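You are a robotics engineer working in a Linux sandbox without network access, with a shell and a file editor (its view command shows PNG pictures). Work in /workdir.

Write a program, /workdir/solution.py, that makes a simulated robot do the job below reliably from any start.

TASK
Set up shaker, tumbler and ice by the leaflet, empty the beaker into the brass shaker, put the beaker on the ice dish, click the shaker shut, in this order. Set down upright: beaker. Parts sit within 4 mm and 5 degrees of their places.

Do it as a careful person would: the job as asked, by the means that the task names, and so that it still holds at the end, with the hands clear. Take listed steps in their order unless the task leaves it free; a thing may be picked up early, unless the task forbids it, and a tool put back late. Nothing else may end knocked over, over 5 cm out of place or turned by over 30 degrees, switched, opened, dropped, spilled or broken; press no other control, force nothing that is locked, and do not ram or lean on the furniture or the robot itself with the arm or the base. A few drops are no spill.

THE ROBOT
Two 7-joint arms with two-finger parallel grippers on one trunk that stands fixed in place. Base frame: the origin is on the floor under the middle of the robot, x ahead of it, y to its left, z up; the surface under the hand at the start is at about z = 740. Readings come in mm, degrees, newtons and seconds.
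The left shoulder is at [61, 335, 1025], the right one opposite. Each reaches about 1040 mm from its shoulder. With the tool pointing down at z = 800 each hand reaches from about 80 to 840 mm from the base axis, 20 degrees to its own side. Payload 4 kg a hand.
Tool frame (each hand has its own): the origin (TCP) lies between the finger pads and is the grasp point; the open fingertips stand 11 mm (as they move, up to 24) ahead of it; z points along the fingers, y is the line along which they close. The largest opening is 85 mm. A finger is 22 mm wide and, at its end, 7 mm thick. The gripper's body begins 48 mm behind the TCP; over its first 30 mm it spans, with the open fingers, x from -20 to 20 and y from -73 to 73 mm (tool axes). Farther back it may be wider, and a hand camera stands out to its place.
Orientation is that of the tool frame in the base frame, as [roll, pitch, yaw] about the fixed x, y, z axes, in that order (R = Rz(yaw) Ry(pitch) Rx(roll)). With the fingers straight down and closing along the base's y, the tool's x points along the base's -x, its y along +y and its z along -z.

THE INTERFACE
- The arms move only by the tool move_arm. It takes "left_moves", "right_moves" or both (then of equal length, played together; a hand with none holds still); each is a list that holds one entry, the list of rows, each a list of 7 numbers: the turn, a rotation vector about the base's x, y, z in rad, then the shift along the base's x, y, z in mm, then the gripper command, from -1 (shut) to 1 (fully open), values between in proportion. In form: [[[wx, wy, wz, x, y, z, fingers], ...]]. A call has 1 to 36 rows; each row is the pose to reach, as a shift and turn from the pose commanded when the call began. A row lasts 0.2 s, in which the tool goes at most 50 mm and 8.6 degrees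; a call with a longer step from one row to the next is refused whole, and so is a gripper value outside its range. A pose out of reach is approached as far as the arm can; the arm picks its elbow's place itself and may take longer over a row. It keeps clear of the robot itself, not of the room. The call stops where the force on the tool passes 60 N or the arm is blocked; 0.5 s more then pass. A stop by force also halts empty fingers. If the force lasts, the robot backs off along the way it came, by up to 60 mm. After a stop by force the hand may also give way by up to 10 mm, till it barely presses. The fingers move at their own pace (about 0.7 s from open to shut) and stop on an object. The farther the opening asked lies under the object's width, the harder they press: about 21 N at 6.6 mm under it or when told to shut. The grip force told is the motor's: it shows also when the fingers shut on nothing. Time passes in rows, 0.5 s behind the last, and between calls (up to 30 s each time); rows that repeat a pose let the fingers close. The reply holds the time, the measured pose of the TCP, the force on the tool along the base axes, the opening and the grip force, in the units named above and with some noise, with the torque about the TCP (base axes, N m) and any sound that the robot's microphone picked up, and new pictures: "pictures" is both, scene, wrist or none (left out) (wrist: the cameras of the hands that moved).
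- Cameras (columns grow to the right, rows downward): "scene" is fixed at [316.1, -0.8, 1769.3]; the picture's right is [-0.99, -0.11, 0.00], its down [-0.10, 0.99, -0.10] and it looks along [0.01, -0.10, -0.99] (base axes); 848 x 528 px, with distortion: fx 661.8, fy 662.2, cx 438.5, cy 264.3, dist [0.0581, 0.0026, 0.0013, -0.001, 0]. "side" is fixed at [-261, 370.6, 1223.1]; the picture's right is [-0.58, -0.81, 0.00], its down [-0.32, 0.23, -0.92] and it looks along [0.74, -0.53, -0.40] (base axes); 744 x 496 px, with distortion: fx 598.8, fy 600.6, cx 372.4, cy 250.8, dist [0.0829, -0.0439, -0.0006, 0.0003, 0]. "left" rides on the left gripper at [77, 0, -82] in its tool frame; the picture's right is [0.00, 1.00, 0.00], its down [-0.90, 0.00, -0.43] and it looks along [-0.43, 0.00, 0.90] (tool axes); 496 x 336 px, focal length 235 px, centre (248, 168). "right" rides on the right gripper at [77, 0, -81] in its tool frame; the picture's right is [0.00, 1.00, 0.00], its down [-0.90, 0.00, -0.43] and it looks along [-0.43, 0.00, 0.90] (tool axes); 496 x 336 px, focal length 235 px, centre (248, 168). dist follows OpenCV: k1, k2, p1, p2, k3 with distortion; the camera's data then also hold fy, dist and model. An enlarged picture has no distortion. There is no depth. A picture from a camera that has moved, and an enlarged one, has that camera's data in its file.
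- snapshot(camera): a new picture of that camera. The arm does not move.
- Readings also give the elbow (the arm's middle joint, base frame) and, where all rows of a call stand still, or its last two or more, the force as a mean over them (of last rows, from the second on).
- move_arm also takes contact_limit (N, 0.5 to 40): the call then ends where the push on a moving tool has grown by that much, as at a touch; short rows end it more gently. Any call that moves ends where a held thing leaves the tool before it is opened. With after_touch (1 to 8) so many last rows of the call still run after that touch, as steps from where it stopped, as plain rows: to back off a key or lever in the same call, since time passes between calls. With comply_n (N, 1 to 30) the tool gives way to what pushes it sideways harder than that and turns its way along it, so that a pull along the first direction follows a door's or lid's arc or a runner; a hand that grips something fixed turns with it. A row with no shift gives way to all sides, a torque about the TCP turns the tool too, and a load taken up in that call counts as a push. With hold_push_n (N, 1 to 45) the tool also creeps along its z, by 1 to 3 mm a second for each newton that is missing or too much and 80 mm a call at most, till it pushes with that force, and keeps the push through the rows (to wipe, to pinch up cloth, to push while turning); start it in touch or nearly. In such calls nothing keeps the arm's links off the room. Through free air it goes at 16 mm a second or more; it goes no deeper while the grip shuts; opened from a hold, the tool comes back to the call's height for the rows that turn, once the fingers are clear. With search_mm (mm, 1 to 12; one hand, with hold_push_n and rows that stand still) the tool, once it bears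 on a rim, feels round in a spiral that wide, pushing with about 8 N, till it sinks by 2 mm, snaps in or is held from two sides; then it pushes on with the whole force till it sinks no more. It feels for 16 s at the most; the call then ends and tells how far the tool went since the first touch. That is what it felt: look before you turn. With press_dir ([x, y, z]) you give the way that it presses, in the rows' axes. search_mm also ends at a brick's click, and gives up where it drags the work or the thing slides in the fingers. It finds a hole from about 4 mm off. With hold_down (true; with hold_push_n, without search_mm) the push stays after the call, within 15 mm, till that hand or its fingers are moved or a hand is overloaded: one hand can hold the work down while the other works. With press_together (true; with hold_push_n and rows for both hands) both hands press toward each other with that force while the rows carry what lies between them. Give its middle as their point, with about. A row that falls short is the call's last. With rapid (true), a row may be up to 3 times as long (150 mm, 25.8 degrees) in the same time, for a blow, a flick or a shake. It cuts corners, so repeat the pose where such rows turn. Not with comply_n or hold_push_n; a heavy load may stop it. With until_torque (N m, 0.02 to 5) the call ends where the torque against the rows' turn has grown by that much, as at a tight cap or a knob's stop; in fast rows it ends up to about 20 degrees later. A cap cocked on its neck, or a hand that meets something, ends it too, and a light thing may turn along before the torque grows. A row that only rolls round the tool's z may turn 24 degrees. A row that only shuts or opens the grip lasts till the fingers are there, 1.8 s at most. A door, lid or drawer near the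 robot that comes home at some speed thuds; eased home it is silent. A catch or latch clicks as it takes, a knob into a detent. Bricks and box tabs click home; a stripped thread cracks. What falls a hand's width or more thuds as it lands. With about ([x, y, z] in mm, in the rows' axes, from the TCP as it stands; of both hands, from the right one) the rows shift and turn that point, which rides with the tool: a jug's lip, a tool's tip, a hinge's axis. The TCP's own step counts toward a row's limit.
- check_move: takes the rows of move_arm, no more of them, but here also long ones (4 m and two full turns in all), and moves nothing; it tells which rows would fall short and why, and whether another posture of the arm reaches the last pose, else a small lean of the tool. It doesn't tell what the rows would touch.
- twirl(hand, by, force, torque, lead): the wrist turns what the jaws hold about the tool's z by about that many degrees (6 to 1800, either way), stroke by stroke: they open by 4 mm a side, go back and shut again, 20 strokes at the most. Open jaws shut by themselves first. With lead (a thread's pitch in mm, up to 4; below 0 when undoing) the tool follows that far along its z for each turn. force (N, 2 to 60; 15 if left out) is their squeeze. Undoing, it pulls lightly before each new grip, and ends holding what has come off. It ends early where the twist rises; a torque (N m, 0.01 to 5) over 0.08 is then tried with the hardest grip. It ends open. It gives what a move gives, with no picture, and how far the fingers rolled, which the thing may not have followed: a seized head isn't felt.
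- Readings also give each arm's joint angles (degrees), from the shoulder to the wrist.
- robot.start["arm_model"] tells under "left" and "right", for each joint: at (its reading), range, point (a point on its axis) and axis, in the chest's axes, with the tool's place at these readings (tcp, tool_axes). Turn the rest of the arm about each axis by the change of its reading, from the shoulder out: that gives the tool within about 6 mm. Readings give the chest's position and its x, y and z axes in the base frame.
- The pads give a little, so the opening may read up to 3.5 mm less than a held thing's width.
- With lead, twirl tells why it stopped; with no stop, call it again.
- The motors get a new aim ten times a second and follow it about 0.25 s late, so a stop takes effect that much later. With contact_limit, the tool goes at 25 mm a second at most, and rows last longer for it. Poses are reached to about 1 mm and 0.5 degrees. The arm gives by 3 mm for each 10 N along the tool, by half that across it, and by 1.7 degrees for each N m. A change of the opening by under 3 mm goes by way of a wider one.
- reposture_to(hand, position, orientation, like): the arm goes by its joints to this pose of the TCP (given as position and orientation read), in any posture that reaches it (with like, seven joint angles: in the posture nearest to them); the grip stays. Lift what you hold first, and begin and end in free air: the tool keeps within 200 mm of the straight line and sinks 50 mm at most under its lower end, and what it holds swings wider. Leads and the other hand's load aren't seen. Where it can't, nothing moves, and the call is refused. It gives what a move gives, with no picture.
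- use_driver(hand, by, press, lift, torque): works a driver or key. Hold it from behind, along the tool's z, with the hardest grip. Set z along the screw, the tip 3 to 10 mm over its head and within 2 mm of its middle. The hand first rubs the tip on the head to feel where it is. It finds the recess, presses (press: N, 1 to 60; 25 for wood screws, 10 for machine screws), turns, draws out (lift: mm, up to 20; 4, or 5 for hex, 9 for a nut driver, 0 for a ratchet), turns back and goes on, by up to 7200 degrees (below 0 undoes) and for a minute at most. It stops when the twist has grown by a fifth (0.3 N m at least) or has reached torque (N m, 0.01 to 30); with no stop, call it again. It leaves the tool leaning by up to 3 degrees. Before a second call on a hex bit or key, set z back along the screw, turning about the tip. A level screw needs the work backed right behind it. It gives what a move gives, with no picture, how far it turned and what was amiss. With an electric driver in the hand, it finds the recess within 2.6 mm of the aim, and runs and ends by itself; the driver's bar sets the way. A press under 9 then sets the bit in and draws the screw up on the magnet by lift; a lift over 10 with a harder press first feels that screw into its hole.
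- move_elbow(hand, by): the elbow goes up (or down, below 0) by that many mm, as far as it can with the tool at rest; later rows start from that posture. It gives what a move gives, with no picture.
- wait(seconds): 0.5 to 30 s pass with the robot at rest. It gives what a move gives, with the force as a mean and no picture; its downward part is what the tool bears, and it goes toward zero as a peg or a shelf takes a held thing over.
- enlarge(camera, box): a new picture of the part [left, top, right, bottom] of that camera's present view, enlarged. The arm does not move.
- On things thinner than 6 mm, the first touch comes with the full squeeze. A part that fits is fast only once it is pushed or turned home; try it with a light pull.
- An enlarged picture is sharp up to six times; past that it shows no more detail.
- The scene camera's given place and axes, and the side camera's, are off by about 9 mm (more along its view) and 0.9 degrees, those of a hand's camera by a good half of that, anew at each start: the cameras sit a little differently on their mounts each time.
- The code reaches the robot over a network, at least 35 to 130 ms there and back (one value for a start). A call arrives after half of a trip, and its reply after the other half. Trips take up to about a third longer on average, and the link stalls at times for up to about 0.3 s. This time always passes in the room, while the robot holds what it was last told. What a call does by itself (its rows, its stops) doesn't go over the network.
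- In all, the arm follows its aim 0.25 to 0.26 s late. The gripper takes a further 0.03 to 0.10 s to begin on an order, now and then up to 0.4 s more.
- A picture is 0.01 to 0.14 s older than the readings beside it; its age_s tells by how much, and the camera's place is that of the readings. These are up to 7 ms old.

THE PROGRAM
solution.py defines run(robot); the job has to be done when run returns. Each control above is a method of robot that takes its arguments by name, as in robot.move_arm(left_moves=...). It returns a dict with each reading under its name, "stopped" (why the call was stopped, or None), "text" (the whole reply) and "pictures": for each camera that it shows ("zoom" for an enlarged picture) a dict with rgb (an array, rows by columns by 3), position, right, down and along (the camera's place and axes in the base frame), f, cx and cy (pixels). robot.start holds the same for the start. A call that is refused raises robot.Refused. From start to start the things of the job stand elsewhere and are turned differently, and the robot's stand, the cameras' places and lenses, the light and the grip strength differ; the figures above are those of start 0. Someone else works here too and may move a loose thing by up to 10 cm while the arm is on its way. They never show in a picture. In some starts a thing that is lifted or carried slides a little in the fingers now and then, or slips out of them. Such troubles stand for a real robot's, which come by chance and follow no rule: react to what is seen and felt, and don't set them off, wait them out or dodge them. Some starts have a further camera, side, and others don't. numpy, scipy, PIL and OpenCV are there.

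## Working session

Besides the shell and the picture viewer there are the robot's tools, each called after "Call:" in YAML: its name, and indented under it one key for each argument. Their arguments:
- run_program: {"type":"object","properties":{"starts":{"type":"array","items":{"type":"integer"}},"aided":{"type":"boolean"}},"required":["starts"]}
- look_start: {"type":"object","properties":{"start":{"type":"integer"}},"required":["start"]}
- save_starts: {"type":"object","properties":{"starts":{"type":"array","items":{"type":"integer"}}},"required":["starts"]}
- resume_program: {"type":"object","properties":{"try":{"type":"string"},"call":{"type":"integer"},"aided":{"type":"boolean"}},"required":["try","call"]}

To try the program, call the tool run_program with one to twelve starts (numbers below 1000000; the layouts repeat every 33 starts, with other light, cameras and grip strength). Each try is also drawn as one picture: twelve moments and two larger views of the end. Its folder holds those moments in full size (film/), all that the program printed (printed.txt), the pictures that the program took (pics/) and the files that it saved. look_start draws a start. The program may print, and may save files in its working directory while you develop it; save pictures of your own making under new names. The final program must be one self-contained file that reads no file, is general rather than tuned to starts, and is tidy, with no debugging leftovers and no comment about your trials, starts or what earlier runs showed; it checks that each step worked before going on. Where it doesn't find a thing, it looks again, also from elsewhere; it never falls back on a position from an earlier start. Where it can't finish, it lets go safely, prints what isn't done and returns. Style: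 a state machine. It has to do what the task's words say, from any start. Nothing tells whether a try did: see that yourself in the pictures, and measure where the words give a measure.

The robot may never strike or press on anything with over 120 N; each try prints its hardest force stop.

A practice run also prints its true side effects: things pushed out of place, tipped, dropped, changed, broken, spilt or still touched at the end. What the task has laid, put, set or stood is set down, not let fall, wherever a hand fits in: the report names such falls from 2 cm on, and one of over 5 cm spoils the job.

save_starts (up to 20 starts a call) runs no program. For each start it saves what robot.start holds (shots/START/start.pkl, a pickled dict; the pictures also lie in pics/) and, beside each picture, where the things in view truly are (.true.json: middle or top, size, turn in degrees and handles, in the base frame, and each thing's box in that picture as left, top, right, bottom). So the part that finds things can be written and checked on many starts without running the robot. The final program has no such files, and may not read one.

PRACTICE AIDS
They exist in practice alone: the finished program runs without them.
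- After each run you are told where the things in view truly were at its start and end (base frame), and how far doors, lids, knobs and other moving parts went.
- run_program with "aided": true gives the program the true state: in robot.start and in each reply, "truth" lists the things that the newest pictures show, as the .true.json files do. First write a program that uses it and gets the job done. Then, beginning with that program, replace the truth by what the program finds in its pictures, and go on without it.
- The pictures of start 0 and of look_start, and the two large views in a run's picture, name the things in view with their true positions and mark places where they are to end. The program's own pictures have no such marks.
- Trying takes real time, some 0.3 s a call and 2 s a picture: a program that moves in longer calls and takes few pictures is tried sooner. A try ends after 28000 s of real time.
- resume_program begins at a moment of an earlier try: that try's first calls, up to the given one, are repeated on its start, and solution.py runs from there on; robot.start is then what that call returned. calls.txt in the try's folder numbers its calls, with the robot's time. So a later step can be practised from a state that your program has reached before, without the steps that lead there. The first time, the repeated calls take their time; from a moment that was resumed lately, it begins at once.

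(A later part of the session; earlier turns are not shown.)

```bash
cd /workdir && cat src/70_job.py
```

```text
# ---------------------------------------------------------------- the job

class Step:
    """Putting a thing of some kind on or in a base; steps of one stage may be done in any order.

    The seat is where its foot belongs in the base's frame, and rim how far above that the foot may catch.
    The fingertips go at most depth below a vessel's rim. A part that clicks has to be pushed home.
    A stacked cube glances off the lower one unless it is held quite level.
    """

    def __init__(self, stage, words, kind, base, seat, rim, depth=None, clicks=False, stacked=False):
        self.stage, self.words, self.kind, self.base, self.seat = stage, words, kind, base, Pose(seat)
        self.rim, self.depth, self.clicks, self.stacked = rim, depth, clicks, stacked
        self.with_dish = "dish" in (kind, base)


STEPS = (
    Step(1, "the shaker in the large well", "shaker", "stand", [Stand.WELLS["shaker"][0], 0, Stand.FLOOR], 12),
    Step(1, "the tumbler in the small well", "tumbler", "stand", [Stand.WELLS["tumbler"][0], 0, Stand.FLOOR], 12),
    Step(2, "the first cube in the shaker", "cube", "shaker", [0, 0, 3.5], 63, depth=35),
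    Step(3, "the second cube in the shaker", "cube", "shaker", [0, 0, 40.5], 63, depth=35, stacked=True),
    Step(4, "the third cube in the tumbler", "cube", "tumbler", [0, 0, 8], 25, depth=0),
    Step(5, "the ice dish lying level", "dish", "board", [0, 0, 0], 5),
    Step(6, "the beaker emptied into the shaker and stood on the dish", "beaker", "dish", [0, 0, Dish.FLOOR], 5),
    Step(7, "the strainer in the shaker", "strainer", "shaker", [0, 0, 110.5], 8),
    Step(8, "the lid clicked on", "lid", "shaker", [0, 0, 109], 9, clicks=True),
    Step(9, "the cap clicked on", "cap", "lid", [0, 0, 40], 18, clicks=True),
)
CUBES = ("cube 1", "cube 2", "cube 3")
NAMES = ("leaflet", "dish", "shaker", "beaker", "lid", "strainer", "tumbler", "cap") + CUBES
TRIES = 8
ICE_PLAY = 9.0
FINGER_REACH = 70.0
PUSHES = (23, 23, 28, 32)

# By how much a held thing stands farther out towards the camera than its outline makes it seem.
SEEN_SHORT = {"cube": 0.7, "strainer": 0.4, "lid": 0.7}

# Where to try after landing on a rim, as distance and direction from the hand's heading.
NUDGES = [size * level(a) for size, a in [(0, 0), *product((1.6, 3.2), (0, 180)), *product((1.6, 3), (60, 240, 120, 300)),
                                          (4.8, 0), (4.8, 180)]]

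# Viewpoints are (heading, lean, distance). Those over the table come after a place,
# given from the stand and out to the hand's own side.
OVER_THE_TABLE = (((20, 310), 80, 15, 390), ((-50, 220), 0, 0, 390), ((100, 260), 0, 25, 400))
OVER_IT_AGAIN = (((-90, 340), 30, 10, 340), ((130, 340), 60, 25, 340),
                 ((130, 110), -20, 25, 340), ((-90, 110), -40, 20, 340))
ROUND_THE_STAND = ((-80, 42, 300), (0, 32, 300), (80, 15, 300))
ROUND_A_PLACE = ((70, 0, 280), (0, 35, 280), (-70, 30, 280))
FROM_ABOVE = ((0, 11.3, 240),)
FROM_TWO_SIDES = ((40, 32, 230), (-40, 32, 230))


def level_gap(a, b):
    return float(np.linalg.norm((a - b)[:2]))


class Job:
    """The state machine: each state is a method that returns the next state."""

    def __init__(self, robot):
        self.link, self.scene = Link(robot), Scene()
        self.left, self.right = (Hand(self.link, side, self.scene) for side in HANDS)
        self.hand = self.right
        self.steps, self.placed, self.amiss = list(STEPS), [], []
        self.views, self.region, self.last_seen = [], None, None
        self.tries = self.looks = self.misses = self.slides = self.clicks_before = 0
        self.name = self.grip = self.target = self.yaw = self.origin = None
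        self.setting_aside = self.seated = False

    def run(self):
        state = self.survey
        while state:
            try:
                state = state()
            except (Trouble, self.link.robot.Refused) as trouble:
                last_resort = {self.give_up: self.finish, self.finish: None}
                state = last_resort.get(state, self.retry(trouble, self.recover))

    def retry(self, why, state):
        """That state, as long as there are tries left for the step."""
        print(f"Trouble: {why}")
        self.tries += 1
        return state if self.tries < TRIES else self.give_up

    @property
    def step(self):
        return self.steps[0]

    @property
    def clicked(self):
        return self.step.clicks and self.link.clicks > self.clicks_before

    def use(self, hand):
        """Makes it the working hand, with the other one out of its way."""
        (self.right if hand is self.left else self.left).park()
        self.hand = hand
        return hand

    def nearer_hand(self, point):
        return self.use(self.left if point[1] > self.scene["stand"].pose.p[1] else self.right)

    # finding the things

    def set_stand(self, pose):
        """The board and the wall go by the stand; till all things are found, room is left for them round it."""
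        wall = self.left.arm.wall = self.right.arm.wall = pose.p[1] - Wall.FROM_STAND
        poses = {"stand": pose, "board": pose.at_height(TABLE), "unseen": pose.at_height(TABLE),
                 "wall": Pose([0, wall - SHAPES["wall"].half[1], 0])}
        self.scene.things.update((kind, Thing(kind, poses[kind])) for kind in poses)

    def over_the_table(self, hand, viewpoints):
        views, middle = [], self.scene["stand"].pose.p
        for (ahead, out), heading, lean, distance in viewpoints:
            hand.look_from(middle + [ahead, out * hand.arm.sign, 10], heading * hand.arm.sign, lean, distance)
            views.append(hand.view(hand.wide_picture(), 7))
        return views

    def survey(self):
        """Looks over the table with each hand, and sets each hand's camera right by the stand."""
        known, self.views = self.views + [self.left.first_view, self.right.first_view], []
        self.set_stand(max((guess_stand([view]) for view in known), key=lambda guess: guess[0])[1])
        self.scene.things["leaflet"] = Thing("leaflet", Pose(self.scene["board"].pose.p + [200, 0, 0]))
        for hand in (self.right, self.left):
            self.use(hand)
            views = self.over_the_table(hand, OVER_THE_TABLE)
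            views += hand.look_round(self.scene["stand"].centre, ROUND_THE_STAND)
            self.views += views
            self.set_stand(hand.calibrate(views, self.scene["stand"].pose))
        del self.scene.things["leaflet"]
        self.region = (self.scene["stand"].pose.p + [50, 0, 0], np.array([290, 480]))
        return self.take_stock

    def take_stock(self):
        """Finds in the newest views whatever is missing."""
        things, search = self.scene.things, Search(self.views, *self.region)
        things.pop("unseen", None)
        missing = [name for name in NAMES if name not in things]
        for kind in dict.fromkeys(map(kind_of, missing)):
            names = [name for name in missing if kind_of(name) == kind]
            if kind == "cube" and "dish" in things and self.looks == 0:
                search = Search(self.views, things["dish"].centre, 200)
            lost = self.name in names and self.last_seen is not None
            hints = [self.last_seen, Pose(self.last_seen.p), self.origin or self.last_seen] if lost else []
            found = search.find(kind, self.scene.others(), hints)
            if lost and kind not in ("cube", "dish") and level_gap(self.last_seen.p, self.target.pose.p) < 60:
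                found = sorted(found + [self.seen_at_target(self.views)], key=lambda thing: -thing.score)
            sure = (0.15 if kind == "leaflet" else 0.36) * (1 - 0.08 * self.looks)
            things.update((name, thing) for name, thing in zip(names, found) if thing.score > sure)
        if any(name not in things for name in NAMES):
            return self.look_again
        self.looks, self.last_seen = 0, None
        return self.choose if self.target else self.examine_ice

    def seen_at_target(self, views):
        """The thing in hand as it may lie on its target, out of true."""
        kind = kind_of(self.name)
        pose, hiding = self.target.pose.shifted(5 * UP), opaque(self.scene.others(self.name, *self.placed))
        for reach in (14, 4):
            pose, score = fit_pose(SHAPES[kind], pose, views, reach, hiding)
        seen = Thing(kind, pose)
        seen.score = score * looks_right(seen, views)
        return seen

    def look_again(self):
        """Takes new views: first round the place where a lost thing was, then over the whole table."""
        self.looks += 1
        if self.looks > 4:
            print("Not found:", ", ".join(name for name in NAMES if name not in self.scene.things))
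            return self.give_up
        self.set_stand(self.scene["stand"].pose)
        if self.last_seen is not None and self.looks == 1:
            place = np.append(self.last_seen.p[:2], np.clip(self.last_seen.p[2], TABLE + 25, TABLE + 80))
            self.views, self.region = self.nearer_hand(place).look_round(place, ROUND_A_PLACE), (place, 190)
            self.forget_what_has_moved(place)
            return self.take_stock
        viewpoints = OVER_THE_TABLE if self.looks == 3 else OVER_IT_AGAIN
        for hand in (self.hand, self.right if self.hand is self.left else self.left):
            self.views = self.views[-9:] + self.over_the_table(self.use(hand), viewpoints)
        self.region = (self.scene["stand"].pose.p + [50, 0, 0], np.array([290, 540]))
        return self.take_stock

    def forget_what_has_moved(self, place):
        """What has moved one thing may have moved its neighbours."""
        for name in self.loose("leaflet"):
            thing = self.scene[name]
            if level_gap(thing.centre, place) < 130:
                seen = fit_resting(thing.kind, thing.pose, self.views, 4, self.scene.others(name, "unseen"))
                if seen.score < 0.55 * min(thing.score, 0.6):
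                    del self.scene.things[name]

    def examine_ice(self):
        """The clear cubes get a closer look, and are sought anew with its help."""
        centres = np.array([self.scene[name].centre for name in CUBES])
        middle = centres.mean(0)
        radius = np.linalg.norm(centres - middle, axis=1).max() + 30
        self.views = self.views + self.nearer_hand(middle).look_round(middle, ROUND_A_PLACE, radius)
        hints = [self.scene.things.pop(name).pose for name in CUBES]
        found = Search(self.views, middle, radius + 100).find("cube", self.scene.others(), hints)
        found = [cube for cube in found if cube.score > 0.34 - 0.03 * self.tries]
        self.scene.things.update(zip(CUBES, found))
        return self.choose if len(found) >= len(CUBES) else self.retry("a cube is not borne out", self.look_again)

    def loose(self, *but):
        """The names of the things that are on the table and not yet at their places."""
        return [name for name in NAMES if name in self.scene.things and name not in (*self.placed, *but)]

    def lose(self, pose):
        """Goes to look for the thing in hand, round the pose where it last was."""
        self.scene.things.pop(self.name, None)
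        self.last_seen, self.seated = pose, False
        return self.look_again

    # one step: choose, approach, grasp, (pour,) carry, let down, release, check, (push home)

    def target_for(self, step):
        base = self.scene[step.base]
        seat = base.pose @ step.seat
        if step.depth is None:
            return Target(seat, step.rim, JUST_PAST_THE_RIM if step.kind == "lid" else TILL_IT_TOUCHES)
        entered = [step.base] + [name for name in self.placed if name in CUBES]
        return Target(seat, step.rim, INTO_A_VESSEL, base.pose.p[2] + base.shape.height - step.depth, entered)

    def choose_grip(self, names, *targets):
        """Chooses one of the things, the hand, the grip and the target; after a failure, chance has a say in it."""
        per_degree = 0.6 if self.step.stacked else -0.4
        ways = [(cost + 0.5 * (hand is not self.hand) + per_degree * self.scene[name].pose.tilt, name, hand, *way)
                for name, hand in product(names, (self.left, self.right))
                for cost, *way in hand.ways_to_take(name, self.scene[name], targets)]
        chance = np.random.default_rng(self.tries).uniform(0, 1.5 * max(0, self.tries - 1), len(ways))
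        for k in np.argsort([way[0] for way in ways] + chance)[:30]:
            _, name, hand, grip, target = ways[k]
            if not self.to_be_poured(name) or hand.could_pour(grip):
                self.name, self.grip, self.target = name, grip, target
                self.use(hand).hold = hold_for(self.scene[name])
                return True
        return False

    def to_be_poured(self, name):
        return name == "beaker" and self.scene.beaker_full and not self.setting_aside

    def choose(self):
        """Chooses the next step, and how to take its thing."""
        if not self.steps:
            return self.finish
        self.name, self.setting_aside, self.seated = None, False, False
        if self.step.kind == "dish":
            return self.choose_for_dish
        for step in [step for step in self.steps if step.stage == self.step.stage]:
            self.steps.insert(0, self.steps.pop(self.steps.index(step)))
            self.target = self.target_for(step)
            names = [name for name in self.loose() if kind_of(name) == step.kind]
            if has_fallen(self.scene[names[0]]):
                return self.retry(f"the {step.kind} has fallen over", self.set_upright)
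            if self.choose_grip(names, self.target):
                return self.approach
        return self.retry(f"there is no room to handle the {self.step.kind}", self.make_room)

    def choose_for_dish(self):
        """The dish stays where it is if it lies firmly; if not, it gets a new look and is shifted a little.

        Its height and tilt are hard to see, so for the grip they are taken from what it rests on.
        """
        self.name, dish, others = "dish", self.scene["dish"], self.scene.others("dish")
        firm = dish.pose.tilt < 3 and stays_level(dish.shape, dish.pose, others, 12)
        if not firm:
            dish.pose = (grounded if stays_level(dish.shape, dish.pose, others, 0) else settled)(dish, others)
        place = None if firm or self.tries > 4 else self.scene.free_place("dish", dish.pose)
        self.target, self.seated = Target(place or dish.pose), place is None
        if place is None:
            return self.check if dish.pose.tilt < 3 else self.pass_over
        if self.tries and self.choose_grip(["dish"], self.target):
            return self.approach
        return self.retry("the dish does not lie firmly", self.make_room if self.tries else self.lose(dish.pose))

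    def set_upright(self):
        """Stands a fallen thing up at a free place; if no grip does that, it is first laid so that one will."""
        name, self.setting_aside = self.step.kind, True
        fallen = self.scene[name].pose
< truncated lines 282-301 >
...e(name, pose)
            if place and (place.gap(pose)[0] > 10 or pose.tilt > 6) and self.choose_grip([name], Target(place)):
                return self.approach
        self.name = own
        return self.lose(self.scene[own].pose)

    def approach(self):
        """Goes over the thing, then nearer, and makes sure each time that it is still there."""
        hand, thing = self.hand, self.scene[self.name]
        hand.arm.opening = hand.hold.opening
        hover = backed_off(thing.pose @ self.grip)
        overhead = raised(hover, thing.centre[2] + thing.size + 35)
        stages = (overhead, hover) if overhead.p[2] > hover.p[2] + 10 and effort(hand.arm, [overhead])[0] < 15 else (hover,)
        for go, pose in zip((hand.travel, hand.move), stages):
            go(pose)
            seen = hand.recognise(thing, self.scene.others(self.name))
            if seen.score < 0.28:
                return self.retry(f"the {self.name} is not where it was", self.lose(thing.pose))
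        self.scene.things[self.name] = seen
        return self.choose if seen.pose.gap(thing.pose)[0] > 5 else self.grasp

    def grasp(self):
        """Closes the hand on the thing and lifts it; for the dish's low rim, the depth is found by touch."""
        hand, arm, thing = self.hand, self.hand.arm, self.scene[self.name]
        pick = arm.allowing_for_sag(thing.pose @ self.grip)
        hand.move(backed_off(pick, STAND_OFF - 12), speed=60)
        if hand.move(pick, contact_limit=3) and arm.pose.gap(pick)[0] > 3:
            raise Trouble(f"the hand met something on the way to the {self.name}")
        if thing.kind == "dish":
            hand.move(backed_off(arm.aim, -10), speed=8, contact_limit=2)
            hand.move(backed_off(arm.pose, 2.5))
        arm.set_fingers(0)
        if abs(arm.width - hand.hold.width) > 5:
            raise Trouble(f"the fingers do not hold the {self.name} as they should")
        self.origin, self.misses = self.scene.things.pop(self.name).pose, 0
        hand.held = Thing(thing.kind, between_pads(arm.pose.inverse() @ thing.pose, self.grip.inverse()))
        if hand.move(arm.aim.shifted(25 * UP), contact_limit=14):
            self.target, self.setting_aside, self.seated = Target(self.origin), True, True
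            hand.move(pick, contact_limit=3)
            raise Trouble(f"the {self.name} is stuck")
        return self.pour if self.to_be_poured(self.name) else self.carry

    def pour(self):
        hand, arm, shaker = self.hand, self.hand.arm, self.scene["shaker"]
        self.measure_held()
        for choice in hand.ways_to_pour(hand.held, arm.aim, arm.joints)[:15]:
            way = pouring_way(shaker, hand.held, *choice)
            if arm.reaches(crossing(raised(arm.aim, way[0].p[2]), way[0], 4) + way):
                break
        else:
            raise Trouble("there is no way to pour from this grip")
        hand.travel(way[0])
        self.measure_held()
        way = pouring_way(shaker, hand.held, *choice)
        if not arm.reaches(way):
            raise Trouble("the arm cannot pour from here")
        try:
            hand.move(*way[:len(TIPS_BEFORE)], speed=80, spin=15, gently=True)
            stopped = arm.play(pouring_way(shaker, hand.held, *choice, TIPS_POURING)) or arm.play(way[-1:] * 10)
            if stopped:
                raise Trouble(stopped)
        finally:
            reached = int(np.argmin([arm.pose.gap(pose)[1] for pose in way]))
            hand.move(*way[reached::-1], speed=120, spin=25, gently=True)
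        if holds_drink(hand.look_at_held(), hand.held):
            raise Trouble("there is still drink in the beaker")
        self.scene.beaker_full = False
        return self.carry

    def setting_pose(self):
        return self.target.tool(self.hand.held.pose @ about_z(self.yaw), self.hand.hold.width)

    def measure_held(self):
        """Looks how the thing sits in the fingers; one that is not seen there is good only for setting aside."""
        view = self.hand.look_at_held()
        if not self.hand.held.score and not self.setting_aside:
            raise Trouble(f"the {self.name} does not sit in the fingers as it should")
        return view

    def carry(self):
        """Brings the thing over its target, and measures both from there."""
        hand, step, things = self.hand, self.step, self.scene.things
        self.measure_held()
        self.yaw = hand.yaw_to_set_down(self.target)
        hand.travel(self.setting_pose().shifted(self.target.lift * UP))
        self.measure_held()
        if self.setting_aside or step.base == "board":
            return self.let_down
        base = things[step.base]
        if step.base != "dish":
            mouth = self.target.pose.at_height(base.pose.p[2] + 0.8 * base.shape.height)
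            things[step.base] = hand.look_past_held(base, mouth.p)
            self.target = self.target_for(step)
        elif self.tries < 2 and not hand.is_over(base):
            del things["dish"]
            raise Trouble("the dish is not where it was")
        return self.let_down

    def let_down(self):
        """Lowers the thing till it touches; where it lands on a rim, it tries again a little to one side."""
        hand, arm, target = self.hand, self.hand.arm, self.target
        place = self.setting_pose()
        nudge = NUDGES[self.misses] - [SEEN_SHORT.get(hand.held.kind, 0), 0, 0]
        place = place.shifted(turn(UP, heading_of(place)) @ nudge)
        last, low_enough = target.descent
        for height, speed in ((target.rim + 13, 25), (target.rim + 4, 15), *last):
            if hand.move(arm.allowing_for_sag(place).shifted(height * UP), speed=speed, spin=10, contact_limit=2.5):
                break
        above = arm.pose.p[2] - place.p[2]
        if above < low_enough or self.misses and (self.setting_aside or self.step.with_dish):
            self.seated = True
            return self.release
        self.misses += 1
        if target.entered or self.misses == len(NUDGES):
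            raise Trouble(f"the {self.name} catches on something above its place")
        hand.move(arm.aim.shifted(12 * UP), speed=40, rest=1)
        self.measure_held()
        return self.let_down

    def release(self):
        hand, arm, target = self.hand, self.hand.arm, self.target
        kind, hand.held = hand.held.kind, None
        self.scene.things[self.name] = Thing(kind, target.pose)
        arm.set_fingers(hand.hold.width + 5 if target.entered else hand.hold.opening)
        hand.move(backed_off(arm.aim), speed=70, rest=1)
        return self.lose(target.pose) if self.setting_aside else self.check

    def check(self):
        """Looks whether the thing is at its place."""
        hand, target = self.hand, self.target
        thing = self.scene.things[self.name] = Thing(self.step.kind, target.pose)
        hand.arm.opening = FULL_OPENING
        if target.entered:
            return self.check_ice
        views = hand.look_round(thing.centre, FROM_TWO_SIDES, 125 if self.step.with_dish else thing.size + 10)
        hiding = opaque(self.scene.others(self.name, *self.placed))
        flat, score = fit_pose(thing.shape, target.pose, views, 5, hiding, LEVEL)
        free = fit_pose(thing.shape, flat, views, 3, hiding)[0]
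        there = score > 0.25 and flat.gap(target.pose)[0] < 4 and angle_between(free.axis, target.pose.axis) < 5
        if there:
            thing.pose, thing.score = flat, score
        if there and self.step.with_dish:
            dish = self.scene["dish"]
            there = self.measure_dish(views) and level_gap(thing.pose.p, dish.pose.p) < 3
            if not there and self.tries >= TRIES - 2:
                self.scene.things["dish"] = dish
                return self.pass_over
        if not there and not self.clicked:
            return self.retry(f"the {self.name} is not at its place", self.lose(target.pose))
        return self.push_home if self.step.clicks else self.next_step

    def measure_dish(self, views):
        """Gives whether the views show the dish about where it was; if not, it has to be found anew."""
        dish = self.scene["dish"]
        dish.pose, score = fit_dish(dish.pose, views, opaque(self.scene.others()))
        if score < 0.22:
            del self.scene.things["dish"]
        return "dish" in self.scene.things

    def check_ice(self):
        """Looks down into the vessel and measures the cube against its rim."""
        cube, vessel = self.scene[self.name], self.scene[self.step.base]
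        mouth = vessel.pose(vessel.shape.height * UP)
        views = self.hand.look_round(cube.centre, FROM_ABOVE, cube.size + 10)
        guesses = [cube.pose @ Pose([x, y, 0], turn(UP, yaw))
                   for x, y, yaw in product(range(-10, 11, 5), range(-10, 11, 5), range(-36, 37, 18))]
        pose, score = best_fit(fit_pose(CubeFromAbove(37, 37, 37), guess, views, 4, freedom=LEVEL) for guess in guesses)
        if score < 0.33:
            return self.retry(f"the {self.name} is not at its place", self.lose(cube.pose))
        wide = self.hand.close_view(mouth, vessel.shape.radius + 8)
        rim, rim_score = fit_pose(CLOSE_SHAPES[vessel.kind], vessel.pose, [wide], 4, freedom=LEVEL_UNTURNED)
        cube.pose = pose.shifted((vessel.pose.p - rim.p) * (rim_score > 0.33))
        return self.centre_ice if mouth[2] - cube.centre[2] < FINGER_REACH else self.next_step

    def centre_ice(self):
        """Slides the vessel's cubes to its axis by the upper one; a skewed pair is first squared up at the wall."""
        hand, arm, middle = self.hand, self.hand.arm, self.target.pose.p
        upper = self.scene[self.name]
        lower = next(self.scene[name] for name in self.placed if name in CUBES) if self.step.stacked else upper
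        low, high = ((cube.pose.p - middle) * [1, 1, 0] for cube in (lower, upper))
        off = max(np.linalg.norm(low), np.linalg.norm(high))
        if off < 2.6 or self.slides == 2:
            return self.next_step if off < 4 else self.pass_over
        self.slides += 1
        skewed = np.linalg.norm(high - low) > 3.5
        side = max((level(lower.pose.yaw + a) for a in range(0, 360, 90)), key=lambda side: side @ (low - high))
        ends = [ICE_PLAY * side, np.zeros(3)] if skewed else [(high - low) / 2]
        arm.opening = 0
        top = Pose(middle + high / 3 + (upper.shape.height + fingertip(0)) * UP, tool_axes(heading_of(arm.aim)))
        hand.travel(top.shifted(70 * UP))
        hand.move(arm.allowing_for_sag(top).shifted(6 * UP), contact_limit=3)
        hand.move(arm.aim.shifted(-10 * UP), speed=5, contact_limit=2)
        start = arm.pose.p - high
        for end in ends:
            arm.move(arm.aim.shifted((start + end - arm.pose.p) * [1, 1, 0]), speed=5, hold_push_n=2.5)
        lower.pose = lower.pose.shifted(-low if skewed else ends[0] - high)
        hand.move(arm.aim.shifted(8 * UP), speed=15)
        hand.move(arm.aim.shifted(70 * UP), speed=70)
        return self.check

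    def push_home(self):
        """Presses on the part's top with the fingertips; it is home once it has clicked and a further push is silent."""
        hand, arm, thing = self.hand, self.hand.arm, self.scene[self.name]
        arm.opening = 32 if thing.kind == "lid" else 12
        top = Pose(thing.pose.p + (thing.shape.height + fingertip(arm.opening)) * UP, tool_axes(arm.outward(thing.centre)))
        hand.travel(top.shifted(30 * UP))
        for force in PUSHES:
            hand.move(arm.allowing_for_sag(top).shifted(8 * UP), contact_limit=3)
            over, clicks = arm.aim, self.link.clicks
            hand.move(over.shifted(-40 * UP), speed=6, contact_limit=force)
            hand.move(over.shifted(22 * UP), speed=40, rest=1)
            if self.clicked and self.link.clicks == clicks:
                return self.next_step
        return self.retry(f"the {self.name} does not click home", self.lose(thing.pose))

    def pass_over(self):
        """Leaves a thing that cannot be got quite right as it is, and goes on with the rest."""
        self.amiss.append(self.step)
        return self.next_step

    def next_step(self):
        print("Out of true:" if self.step in self.amiss else "Done:", self.steps.pop(0).words)
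        self.placed.append(self.name)
        self.name, self.origin, self.clicks_before = None, None, self.link.clicks
        self.tries = self.slides = 0
        return self.choose

    # when something went wrong, and the end

    def recover(self):
        """Gets the hand clear, and goes on from wherever the thing is now."""
        hand, arm = self.hand, self.hand.arm
        if self.region is None:
            return self.survey
        if hand.holds:
            if self.seated:
                return self.release
            arm.move(raised(arm.aim, min(arm.aim.p[2] + 40, TABLE + 240)), speed=60)
            return self.set_aside
        if hand.held:
            self.scene.things[self.name], hand.held = Thing(hand.held.kind, arm.pose @ hand.held.pose), None
        if arm.opening < 1 and arm.width > 3:
            arm.set_fingers(arm.width + 16)
        if arm.pose.p[2] < TABLE + 200:
            arm.move(backed_off(arm.aim), speed=70)
        arm.opening = FULL_OPENING
        if self.name not in self.scene.things:
            return self.look_again
        thing = self.scene[self.name]
        in_vessel = self.target.entered and level_gap(thing.centre, self.target.pose.p) < 25
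        return self.check if (self.seated or in_vessel or self.clicked) and not self.setting_aside else self.lose(thing.pose)

    def set_aside(self):
        """Heads for a free, level place, to take the thing anew from there."""
        place = self.scene.free_place(self.name, self.origin, 150, 30)
        self.target, self.setting_aside, self.misses = Target(place or self.origin), True, 0
        return self.carry

    def give_up(self):
        """Sets down what is held, at a free place or else right below, and lets go."""
        hand, arm = self.hand, self.hand.arm
        try:
            if hand.holds and not self.seated:
                for state in (self.set_aside, self.carry, self.let_down):
                    state()
        except (Trouble, self.link.robot.Refused) as trouble:
            print(f"Trouble: {trouble}")
        if hand.holds and not self.seated:
            arm.move(arm.aim.at_height(TABLE), speed=25, contact_limit=4)
        if arm.opening < 1:
            hand.held = None
            arm.set_fingers(arm.width + 16)
            arm.move(backed_off(arm.aim), speed=70)
        return self.finish

    def finish(self):
        for hand in (self.hand, self.left, self.right):
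            try:
                hand.park()
            except (Trouble, self.link.robot.Refused):
                hand.arm.move(raised(hand.arm.aim, TABLE + 300))
        undone = self.amiss + self.steps
        print("Not done: " + "; ".join(step.words for step in undone) if undone else "The job is done.")


def run(robot):
    Job(robot).run()
```

```bash
cd /workdir && diff -r src_v8 src; cat src/40_find.py
```

```text
diff -r src_v8/40_find.py src/40_find.py
136a137,143
> def settled(thing, others):
>     """The pose of a flat thing, tipped till its middle is as low as what is under it allows."""
>     flat = swing(thing.pose.axis, UP)
>     poses = [thing.pose.turned(tilted(*tip) @ flat, thing.centre) for tip in product(range(13), range(0, 360, 15))]
>     return min((grounded(Thing(thing.kind, pose), others) for pose in poses), key=lambda pose: pose(thing.shape.middle)[2])
> 
> 
diff -r src_v8/70_job.py src/70_job.py
67c67
<         self.steps, self.placed = list(STEPS), []
---
>         self.steps, self.placed, self.amiss = list(STEPS), [], []
262,266c262,271
<         """The dish stays where it is if it lies firmly; if not, it gets a new look and is shifted a little."""
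<         self.name, dish = "dish", self.scene["dish"].pose
<         firm = dish.tilt < 3 and stays_level(SHAPES["dish"], dish, self.scene.others("dish"), 12)
<         place = None if firm or self.tries > 4 else self.scene.free_place("dish", dish)
<         self.target, self.seated = Target(place or dish), place is None
---
>         """The dish stays where it is if it lies firmly; if not, it gets a new look and is shifted a little.
> 
>         Its height and tilt are hard to see, so for the grip they are taken from what it rests on.
>         """
>         self.name, dish, others = "dish", self.scene["dish"], self.scene.others("dish")
>         firm = dish.pose.tilt < 3 and stays_level(dish.shape, dish.pose, others, 12)
>         if not firm:
>             dish.pose = (grounded if stays_level(dish.shape, dish.pose, others, 0) else settled)(dish, others)
>         place = None if firm or self.tries > 4 else self.scene.free_place("dish", dish.pose)
>         self.target, self.seated = Target(place or dish.pose), place is None
268c273
<             return self.check
---
>             return self.check if dish.pose.tilt < 3 else self.pass_over
271c276
<         return self.retry("the dish does not lie firmly", self.make_room if self.tries else self.lose(dish))
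---
>         return self.retry("the dish does not lie firmly", self.make_room if self.tries else self.lose(dish.pose))
437,438c442,447
<         if there and self.step.with_dish and self.tries < TRIES - 2:
<             there = self.measure_dish(views) and level_gap(thing.pose.p, self.scene["dish"].pose.p) < 3.2
---
>         if there and self.step.with_dish:
>             dish = self.scene["dish"]
>             there = self.measure_dish(views) and level_gap(thing.pose.p, dish.pose.p) < 3
>             if not there and self.tries >= TRIES - 2:
>                 self.scene.things["dish"] = dish
>                 return self.pass_over
472,473c481,483
<         if max(np.linalg.norm(low), np.linalg.norm(high)) < 2.6 or self.slides == 2:
<             return self.next_step
---
>         off = max(np.linalg.norm(low), np.linalg.norm(high))
>         if off < 2.6 or self.slides == 2:
>             return self.next_step if off < 4 else self.pass_over
505a516,520
>     def pass_over(self):
>         """Leaves a thing that cannot be got quite right as it is, and goes on with the rest."""
>         self.amiss.append(self.step)
>         return self.next_step
> 
507c522
<         print("Done:", self.steps.pop(0).words)
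---
>         print("Out of true:" if self.step in self.amiss else "Done:", self.steps.pop(0).words)
567c582,583
<         print("Not done: " + "; ".join(step.words for step in self.steps) if self.steps else "The job is done.")
---
>         undone = self.amiss + self.steps
>         print("Not done: " + "; ".join(step.words for step in undone) if undone else "The job is done.")
# ---------------------------------------------------------------- finding things

GROUND = ("board", "stand", "dish")
LEVEL = [20, 20, 0.01, 0.01, 0.01, 15]
LEVEL_UNTURNED = [20, 20, 0.01, 0.01, 0.01, 0.01]
DIRECTIONS = BRASS = 8
FULL = 300


def blended(views, grid, z, feature):
    """A colour feature on the plane at height z, averaged over the views that show each place."""
    total, count = np.zeros(grid.size[::-1], np.float32), np.zeros(grid.size[::-1], np.float32)
    for view in views:
        image, valid = view.plan(grid, z)
        total += feature(image) * valid
        count += valid
    return np.where(count > 0, total / np.maximum(count, 1), total.sum() / max(count.sum(), 1)).astype(np.float32)


def match_pattern(field, grid, z, pattern, size, yaws, count):
    """The places and yaws where the field is most like pattern(x, y), which is 1, -1 or, to ignore, 0."""
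    half = int(size / grid.step)
    offsets = np.dstack(np.meshgrid(*[np.arange(-half, half + 1) * grid.step] * 2))
    scores = []
    for yaw in yaws:
        kernel = pattern(offsets @ level(yaw)[:2], offsets @ level(yaw + 90)[:2]).astype(np.float32)
        kernel = np.where(kernel > 0, 1 / (kernel > 0).sum(), kernel / (kernel < 0).sum()).astype(np.float32)
        scores.append(cv2.filter2D(field, -1, kernel, borderType=cv2.BORDER_REPLICATE))
    best = np.argmax(scores, 0)
    return [(score, Pose(grid.place(row, column, z), turn(UP, yaws[best[row, column]])))
            for score, row, column in peaks(np.max(scores, 0), count, int(30 / grid.step))]


def patch(x, y, half_x, half_y, border):
    return 2.0 * ((abs(x) < half_x) & (abs(y) < half_y)) - ((abs(x) < half_x + border) & (abs(y) < half_y + border))


def dish_pattern(x, y):
    return patch(x, y, 95, 39, 14)


def stand_pattern(x, y):
    wells = sum(np.hypot(x - at, y) < radius for at, radius in Stand.WELLS.values())
    return np.where(wells, -1, patch(x, y, 100, 50, 8))


def leaflet_pattern(x, y):
    return patch(x - 20, y, 20, 212, 30) * (x < 40)


def greyness(rgb):
    return -np.clip(warmth(rgb), 0.05, 0.35)


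def paleness(rgb):
    return greyness(rgb) + np.clip(np.asarray(rgb, np.float32)[..., 2] / 700, 0, 0.2)


def guess_stand(views):
    """How well the views show something like the stand, and its rough pose."""
    grid = Grid([100, -600], [950, 600], 4.0)
    field = blended(views, grid, TABLE + 30, lambda rgb: greyness(rgb) - rgb[..., 0] / np.float32(900))
    return match_pattern(field, grid, TABLE + 10, stand_pattern, 125, np.arange(0, 360, 10), 1)[0]


def edge_maps(image, valid, contrast):
    """For each of some directions, how much an edge stands out near each pixel; then brass; then what is valid."""
    slopes, maps = colour_slopes(image, 0.8), []
    valid = cv2.erode(valid.astype(np.uint8), np.ones((7, 7))).astype(np.float32)
    for a in np.arange(DIRECTIONS) * np.pi / DIRECTIONS:
        strength = np.maximum(edge_strength(slopes, np.float32(np.cos(a)), np.float32(np.sin(a))), 0)
        strength = cv2.dilate(strength / (strength + contrast), np.ones((3, 3)))
        maps.append(cv2.blur(strength, (3, 3)) - 0.7 * cv2.blur(strength, (21, 21)))
    return [(a * valid * FULL).astype(np.int16) for a in maps + [cv2.blur(brassiness(image), (5, 5)), 1]]


def edge_channels(tangents):
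    """Which of the edge maps show edges that run these ways."""
    return np.round(np.arctan2(-tangents[..., 0], tangents[..., 1]) / np.pi * DIRECTIONS).astype(int) % DIRECTIONS


class Space:
    """How well some views agree, at each place and height, on a level edge of each direction, and on brass."""

    def __init__(self, views, low, high, step, contrast):
        self.grid, self.pad = Grid(low, high, step), int(105 / step)
        self.heights = np.arange(low[2], high[2] + 2 * step, 2 * step)
        columns, rows = self.grid.size
        self.space = np.zeros((len(self.heights), BRASS + 1, rows + 2 * self.pad, columns + 2 * self.pad), np.int16)
        total = self.space[:, :, self.pad:-self.pad, self.pad:-self.pad]
        count = np.zeros((len(self.heights), 1, rows, columns), np.int16)
        wide, middle = Grid(np.array(low[:2]) - 40, np.array(high[:2]) + 40, step / 2), self.heights.mean()
        for view in views:
            maps, eye = edge_maps(*view.plan(wide, middle), contrast), view.camera.p
            for k, z in enumerate(self.heights):
                scale = (eye[2] - middle) / (eye[2] - z)
                shift = (eye[:2] + scale * (self.grid.low - eye[:2]) - wide.low) / wide.step
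                M = np.column_stack([2 * scale * np.eye(2), shift])
                for layer, source in zip([*total[k], count[k, 0]], maps):
                    layer += cv2.warpAffine(source, M, self.grid.size, flags=cv2.INTER_LINEAR | cv2.WARP_INVERSE_MAP)
        for layer, seen in zip(total, count):
            layer[:] = layer / (seen / np.float32(FULL) + 0.6)

    def match(self, poses, count, line=None, inside=(), outside=()):
        """The best places for an edge line, or for brass with none around it, tried in each of the poses."""
        columns, rows = self.grid.size
        scores = np.zeros((len(poses), rows, columns), np.int16)
        for score, pose in zip(scores, poses):
            if line:
                points, channels = pose(line[0]), edge_channels(line[1] @ pose.R.T)
            else:
                points = pose(np.vstack([inside, outside]))
                channels = np.full(len(points), BRASS)
            layers = np.abs(points[:, 2:] - self.heights).argmin(1)
            cells = self.pad + np.round(points[:, :2] / self.grid.step).astype(int)
            for k, (layer, channel, (x, y)) in enumerate(zip(layers, channels, cells)):
                add = np.add if line or k < len(inside) else np.subtract
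                add(score, self.space[layer, channel, y:y + rows, x:x + columns], out=score)
        best = scores.argmax(0)
        return [poses[best[row, column]].shifted(self.grid.place(row, column, 0))
                for _, row, column in peaks(scores.max(0), count, int(14 / self.grid.step))]


def ground(points, others):
    """The height of the table, board, stand or dish under each point."""
    points = np.atleast_2d(points)
    return np.max([np.full(len(points), TABLE)] + [other.top(points) for other in others if other.kind in GROUND], 0)


def grounded(thing, others):
    """The thing's pose, raised or lowered till it rests on what is under it."""
    skin = thing.shape.skin()
    points = thing.pose(skin - 3 * unit(skin * [1, 1, 0]))
    return thing.pose.shifted(UP * (ground(points, others) - points[:, 2]).max())


def settled(thing, others):
    """The pose of a flat thing, tipped till its middle is as low as what is under it allows."""
    flat = swing(thing.pose.axis, UP)
    poses = [thing.pose.turned(tilted(*tip) @ flat, thing.centre) for tip in product(range(13), range(0, 360, 15))]
    return min((grounded(Thing(thing.kind, pose), others) for pose in poses), key=lambda pose: pose(thing.shape.middle)[2])


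def stays_level(shape, pose, others, margin):
    """Whether a thing of this shape, set down level at this pose, has its middle that far within what bears it."""
    foot, under = shape.skin() * [1, 1, 0], [other for other in others if other.kind != "stand"]
    return (ground(pose(circle(margin, 0)[0]), under) > ground(pose(foot), under).max() - 1).all()


def tilted(tilt, azimuth):
    return turn(level(azimuth + 90), tilt)


def grey_share(points, views, limit):
    """In what share of their views the points are less warm than the limit, or much less than the view as a whole."""
    grey, count = np.zeros((2, len(points)))
    for view in views:
        shown, colours = view.colours(points)
        grey[shown] += warmth(colours) < max(limit, 0.6 * np.median(warmth(view.rgb[::16, ::16])))
        count += shown
    return float(np.mean((grey + 0.05) / (count + 0.1)))


def looks_right(thing, views):
    """From 0 to 1, how well the colours at the thing's pose suit its kind."""
    if thing.kind == "beaker":
        return 1.0
    if thing.kind == "leaflet":
        margin = stroke([5, -200, 10], [5, 200, 10])
        return float(np.interp(grey_share(thing.pose(margin[0]), views, 0.25), [0.3, 0.9], [0, 1]))
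    if thing.kind == "dish":
        lines = [oblong(84, 29, 8, 5), oblong(107, 51, 20, 5)] + [stroke([x, -27, 5], [x, 27, 5]) for x in (-85, 85)]
        within, around, *ends = (grey_share(thing.pose(line[0]), views, 0.14) for line in lines)
        return float(np.interp(min(within, min(ends) + 0.15, 1.3 - around), [0.3, 0.8], [0, 1]))
    sides = [thing.pose(thing.shape.near_side(thing.pose.local(view.camera.p))) for view in views]
    colours = np.vstack([view.colours(side)[1] for view, side in zip(views, sides)])
    colours = colours[colours[:, 0] < 250]
    if len(colours) < 8:
        return 0.7
    brass = float(np.interp(brassiness(colours).mean(), [0.15, 0.45], [0, 1]))
    if thing.kind in ("strainer", "tumbler"):
        return (1 - 0.7 * brass) * float(np.interp(np.median(redness(colours)), [0.1, 0.2], [1, 0]))
    return brass


def right_way_up(cap, views):
    """How well the cap's upper end suits its pose: its top is evenly bright, and its hollow is not."""
    upright = cap.pose.axis[2] > 0
    disc = cap.pose(np.vstack([circle(radius, cap.shape.height * upright, 16)[0] for radius in (6, 12, 17)]))
    reds = [view.colours(disc)[1][:, 0] + 10 for view in views]
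    evenness = [np.percentile(red, 10) / np.percentile(red, 90) for red in reds if len(red) > 30]
    if not evenness or abs(cap.pose.axis[2]) < 0.7:
        return 0.9
    return float(np.interp(np.median(evenness), [0.3, 0.6], [0.7, 1] if upright else [1, 0.6]))


def four_sided(cube, views, hiding):
    """How evenly the four edges of the cube's top show; a corner of the board has only two."""
    edges = [Edges(CubeEdge(37, 37, 37), cube.pose @ about_z(yaw), views, 2, hiding).score(3) for yaw in range(0, 360, 90)]
    return float(np.interp(min(edges) / max(*edges, 0.01), [0.03, 0.28], [0.62, 1]))


def holds_drink(view, beaker):
    colours = view.colours(beaker.pose(np.vstack([circle(radius, 10, 12)[0] for radius in (6, 12, 18)])))[1]
    return len(colours) > 0 and np.median(redness(colours)) > 0.1


def clashes(thing, others):
    """Whether the thing would take up the room of another one."""
    for other in others:
        if other.kind == "board" or other.kind in GROUND and thing.kind not in ("dish", "leaflet"):
            continue
        a, b = sorted((thing, other), key=lambda one: one.shape.radius)
        if b.distance(a.centre) < (-5 if b.kind == "leaflet" else 0.75 * min(a.shape.radius, a.shape.height / 2)):
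            return True
    return False


def opaque(things):
    return [thing for thing in things if not thing.shape.clear and thing.kind not in GROUND]


def fit_resting(kind, guess, views, reach, others):
    """Fits a thing that rests on something; where it stands about level, it is taken to stand level."""
    shape, hiding = SHAPES[kind], opaque(others)
    freedom = {"leaflet": LEVEL, "dish": [20, 20, 6, 5, 5, 10], "cube": [10, 10, 3, 12, 12, 15]}.get(kind)
    pose, score = fit_pose(shape, guess, views, reach, hiding, freedom)
    if reach > 10:
        pose, score = fit_pose(shape, pose, views, 6, hiding, freedom)
    thing = Thing(kind, pose, score)
    if kind != "leaflet":
        if not 6 < pose.tilt < 174:
            flat = pose.turned(swing(pose.axis, np.sign(pose.axis[2]) * UP), thing.centre)
            flat = flat.at_height(ground(flat.p, others)[0] + shape.height * (pose.tilt > 90))
            flat, flat_score = fit_pose(shape, flat, views, 3, hiding, LEVEL)
            if flat_score > (0.7 if stays_level(shape, flat, others, 3) else 1.0) * score:
                thing = Thing(kind, flat, max(score, flat_score))
        resting = grounded(thing, others)
        thing.score *= np.interp(thing.pose.gap(resting)[0], [7, 14], [1, 0.3])
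    if kind == "cube":
        return Thing(kind, resting if pose.tilt > 6 else thing.pose, thing.score * four_sided(thing, views, hiding))
    thing.score *= looks_right(thing, views) * (right_way_up(thing, views) if kind == "cap" else 1)
    return thing


def fit_dish(rough, views, hiding):
    """Fits the level dish, which may have slid a long way along itself; the rim at its ends has the last word on that."""
    shape, ends = SHAPES["dish"], DishEnds(190, 78, 9)
    pose, score = best_fit(fit_pose(shape, rough @ Pose([x, 0, 0]), views, 5, hiding, LEVEL) for x in range(-100, 101, 10))
    poses = [pose @ Pose([x, 0, 0]) for x in np.arange(-12, 12.5, 0.5)]
    return max(poses, key=lambda pose: sum(Edges(part, pose, views, 2, hiding).score() for part in (shape, ends))), score


class Search:
    """Looks for things in some views of one part of the table."""

    TILTS = {"shaker": (11,), "tumbler": (9, 16), "beaker": (), "strainer": (7, 13), "lid": (9,), "cap": (16,)}
    FALLEN_TILTS = {"tumbler": (87,), "strainer": (151,), "lid": (118, 180), "cap": (90, 180)}

    def __init__(self, views, middle, half):
        self.views, self.low, self.high = views, middle[:2] - half, middle[:2] + half
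        self.spaces = {}

    def space(self, fine):
        if fine not in self.spaces:
            bottom, top, step, contrast = (33, 57, 1.4, 0.02) if fine else (8, 132, 2.4, 0.05)
            self.spaces = {fine: Space(self.views, [*self.low, TABLE + bottom], [*self.high, TABLE + top], step, contrast)}
        return self.spaces[fine]

    def pale(self, z, pattern, size, yaws, count):
        grid = Grid(self.low, self.high, 4.0)
        field = blended(self.views, grid, TABLE + z, paleness)
        return [pose for _, pose in match_pattern(field, grid, TABLE + z, pattern, size, yaws, count)]

    def guesses(self, kind, others):
        """Rough poses, each with how far it may be off."""
        shape = SHAPES[kind]
        if kind == "dish":
            found = self.pale(14, dish_pattern, 125, np.arange(0, 180, 6), 60)
            found = [pose for pose in found if not clashes(Thing(kind, pose), others)]
            return [(pose.at_height(TABLE + z), 7) for pose in found[:6] for z in (0, 10)]
        if kind == "leaflet":
            return [(pose, 16) for pose in self.pale(0, leaflet_pattern, 255, np.arange(-36, 37, 3), 4)]
        if kind == "cube":
            top = joined([[part @ turn(UP, a) for part in CubeEdge.LINE] for a in range(0, 360, 90)])
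            poses = [Pose(UP * (TABLE + z), turn(UP, yaw)) for z in (0, 10, 14, 18) for yaw in np.arange(0, 90, 7.5)]
            return [(grounded(Thing(kind, pose), others), 4) for pose in self.space(True).match(poses, 10, top)]
        poses = [Pose(UP * TABLE), Pose(UP * (TABLE + 10))]
        poses += [Pose(UP * (TABLE + 6), tilted(tilt, a)) for tilt in self.TILTS[kind] for a in range(0, 360, 45)]
        rings = joined([circle(*ring, 28) for ring in shape.rings + ([(44, 8)] if kind == "lid" else [])])
        found = [(pose, 5) for pose in self.space(False).match(poses, 6, rings)]
        return found + ([(pose, 14) for pose in self.fallen_shakers()] if kind == "shaker" else [])

    def fallen_shakers(self):
        shape, found = SHAPES["shaker"], []
        inside = [(0, y, z) for y in (-28, -14, 14, 28) for z in range(8, 118, 17)]
        outside = [(0, y, z) for y in (-52, 52) for z in range(8, 118, 17)]
        outside += [(0, y, z) for y in (-25, 0, 25) for z in (-30, -16, 140)]
        for tilt, height in ((87, 37), (55, 59)):
            turns = [tilted(tilt, a) for a in range(0, 360, 12)]
            poses = [Pose(UP * (TABLE + height) - R @ shape.middle, R) for R in turns]
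            for pose in self.space(False).match(poses, 2, inside=inside, outside=outside):
                found += [pose, pose.turned(turn(UP, 180), pose(shape.middle))]
        return found

    def fallen(self, kind, tilt, others):
        """Rough poses of a thing that has come to rest at that tilt, by the rings at its ends and a glass's sides."""
        shape, grid, z = SHAPES[kind], Grid(self.low, self.high, 3.5), TABLE + 30
        wide, places = Grid(self.low - 60, self.high + 60, 1.6), grid.points(0).reshape(-1, 3)
        places[:, 2] = ground(places, others) - TABLE
        points, tangents = joined([circle(*ring, 16) for ring in (shape.rings[0], shape.under[0])])
        heights = np.linspace(6, shape.height - 6, 10)[:, None]
        radii = shape.radius_at(heights) * np.resize([1, -1], heights.shape)
        turns = [tilted(tilt, a) for a in range(0, 360, 12 if tilt < 180 else 360)]
        poses = [grounded(Thing(kind, Pose(-R @ shape.middle, R)), []) for R in turns]
        scores, count = np.zeros((len(poses), 1 + shape.clear, len(places))), np.full(len(places), 0.6)
        for view in self.views:
            maps, eye = np.array(edge_maps(*view.plan(wide, z), 0.05)), view.camera.p
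            shown = view.shows(view.project(places + z * UP)[0])
            count += shown
            for parts, pose in zip(scores, poses):
                sight = places[shown, None] - eye
                sides = pose(heights * UP) + radii * unit(np.cross(pose.axis, sight + pose.p))
                for score, line, along in zip(parts, (pose(points), sides), (tangents @ pose.R.T, pose.axis[None])):
                    slants = (sight + line)[..., :2] / (sight + line)[..., 2:]
                    cells = np.round((eye[:2] + (z - eye[2]) * slants - wide.low) / wide.step).astype(int)
                    x, y = np.moveaxis(np.clip(cells, 0, np.array(wide.size) - 1), -1, 0)
                    score[shown] += maps[edge_channels(along[:, :2] - along[:, 2:] * slants), y, x].mean(1)
        scores = scores.min(1) / count
        cells = [row * grid.size[0] + column for _, row, column in peaks(scores.max(0).reshape(grid.size[::-1]), 8, 2)]
        found = [poses[scores[:, cell].argmax()].shifted(places[cell]) for cell in cells]
        return found + [pose.turned(turn(UP, 180), pose(shape.middle)) for pose in found if shape.clear]

    def find(self, kind, others, hints=()):
        """The things of this kind that may be there, the likeliest first.

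        Hints are poses worth a try for a thing that was lost; such a thing may also have fallen over.
        A shadow may draw a fit to one side, so the best ones are tried again from all round.
        """
        guesses = self.guesses(kind, others) + [(grounded(Thing(kind, pose), others), 11) for pose in hints]
        for tilt in self.FALLEN_TILTS.get(kind, ()) if hints else ():
            guesses += [(pose, 7) for pose in self.fallen(kind, tilt, others)]
        found = self.fitted(kind, guesses, others)
        best = found[:{"cube": 3, "leaflet": 0}.get(kind, 1)]
        poses = [thing.pose.turned(R, thing.centre) for thing in best for R in (np.eye(3), swing(thing.pose.axis, UP))]
        around = [Thing(kind, pose.shifted(7 * level(a))) for pose in poses for a in range(0, 360, 60)]
        return self.fitted(kind, [(grounded(thing, others), 5) for thing in around], others, found)

    def fitted(self, kind, guesses, others, known=()):
        """The known things and those fitted from the guesses, the likeliest first and none in another's room."""
        things = [fit_resting(kind, guess, self.views, reach, others)
                  for guess, reach in guesses if not clashes(Thing(kind, guess), others)]
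        found = []
        for thing in sorted([*known, *things], key=lambda thing: -thing.score):
            if not clashes(thing, others + found):
                found.append(thing)
        return found
```

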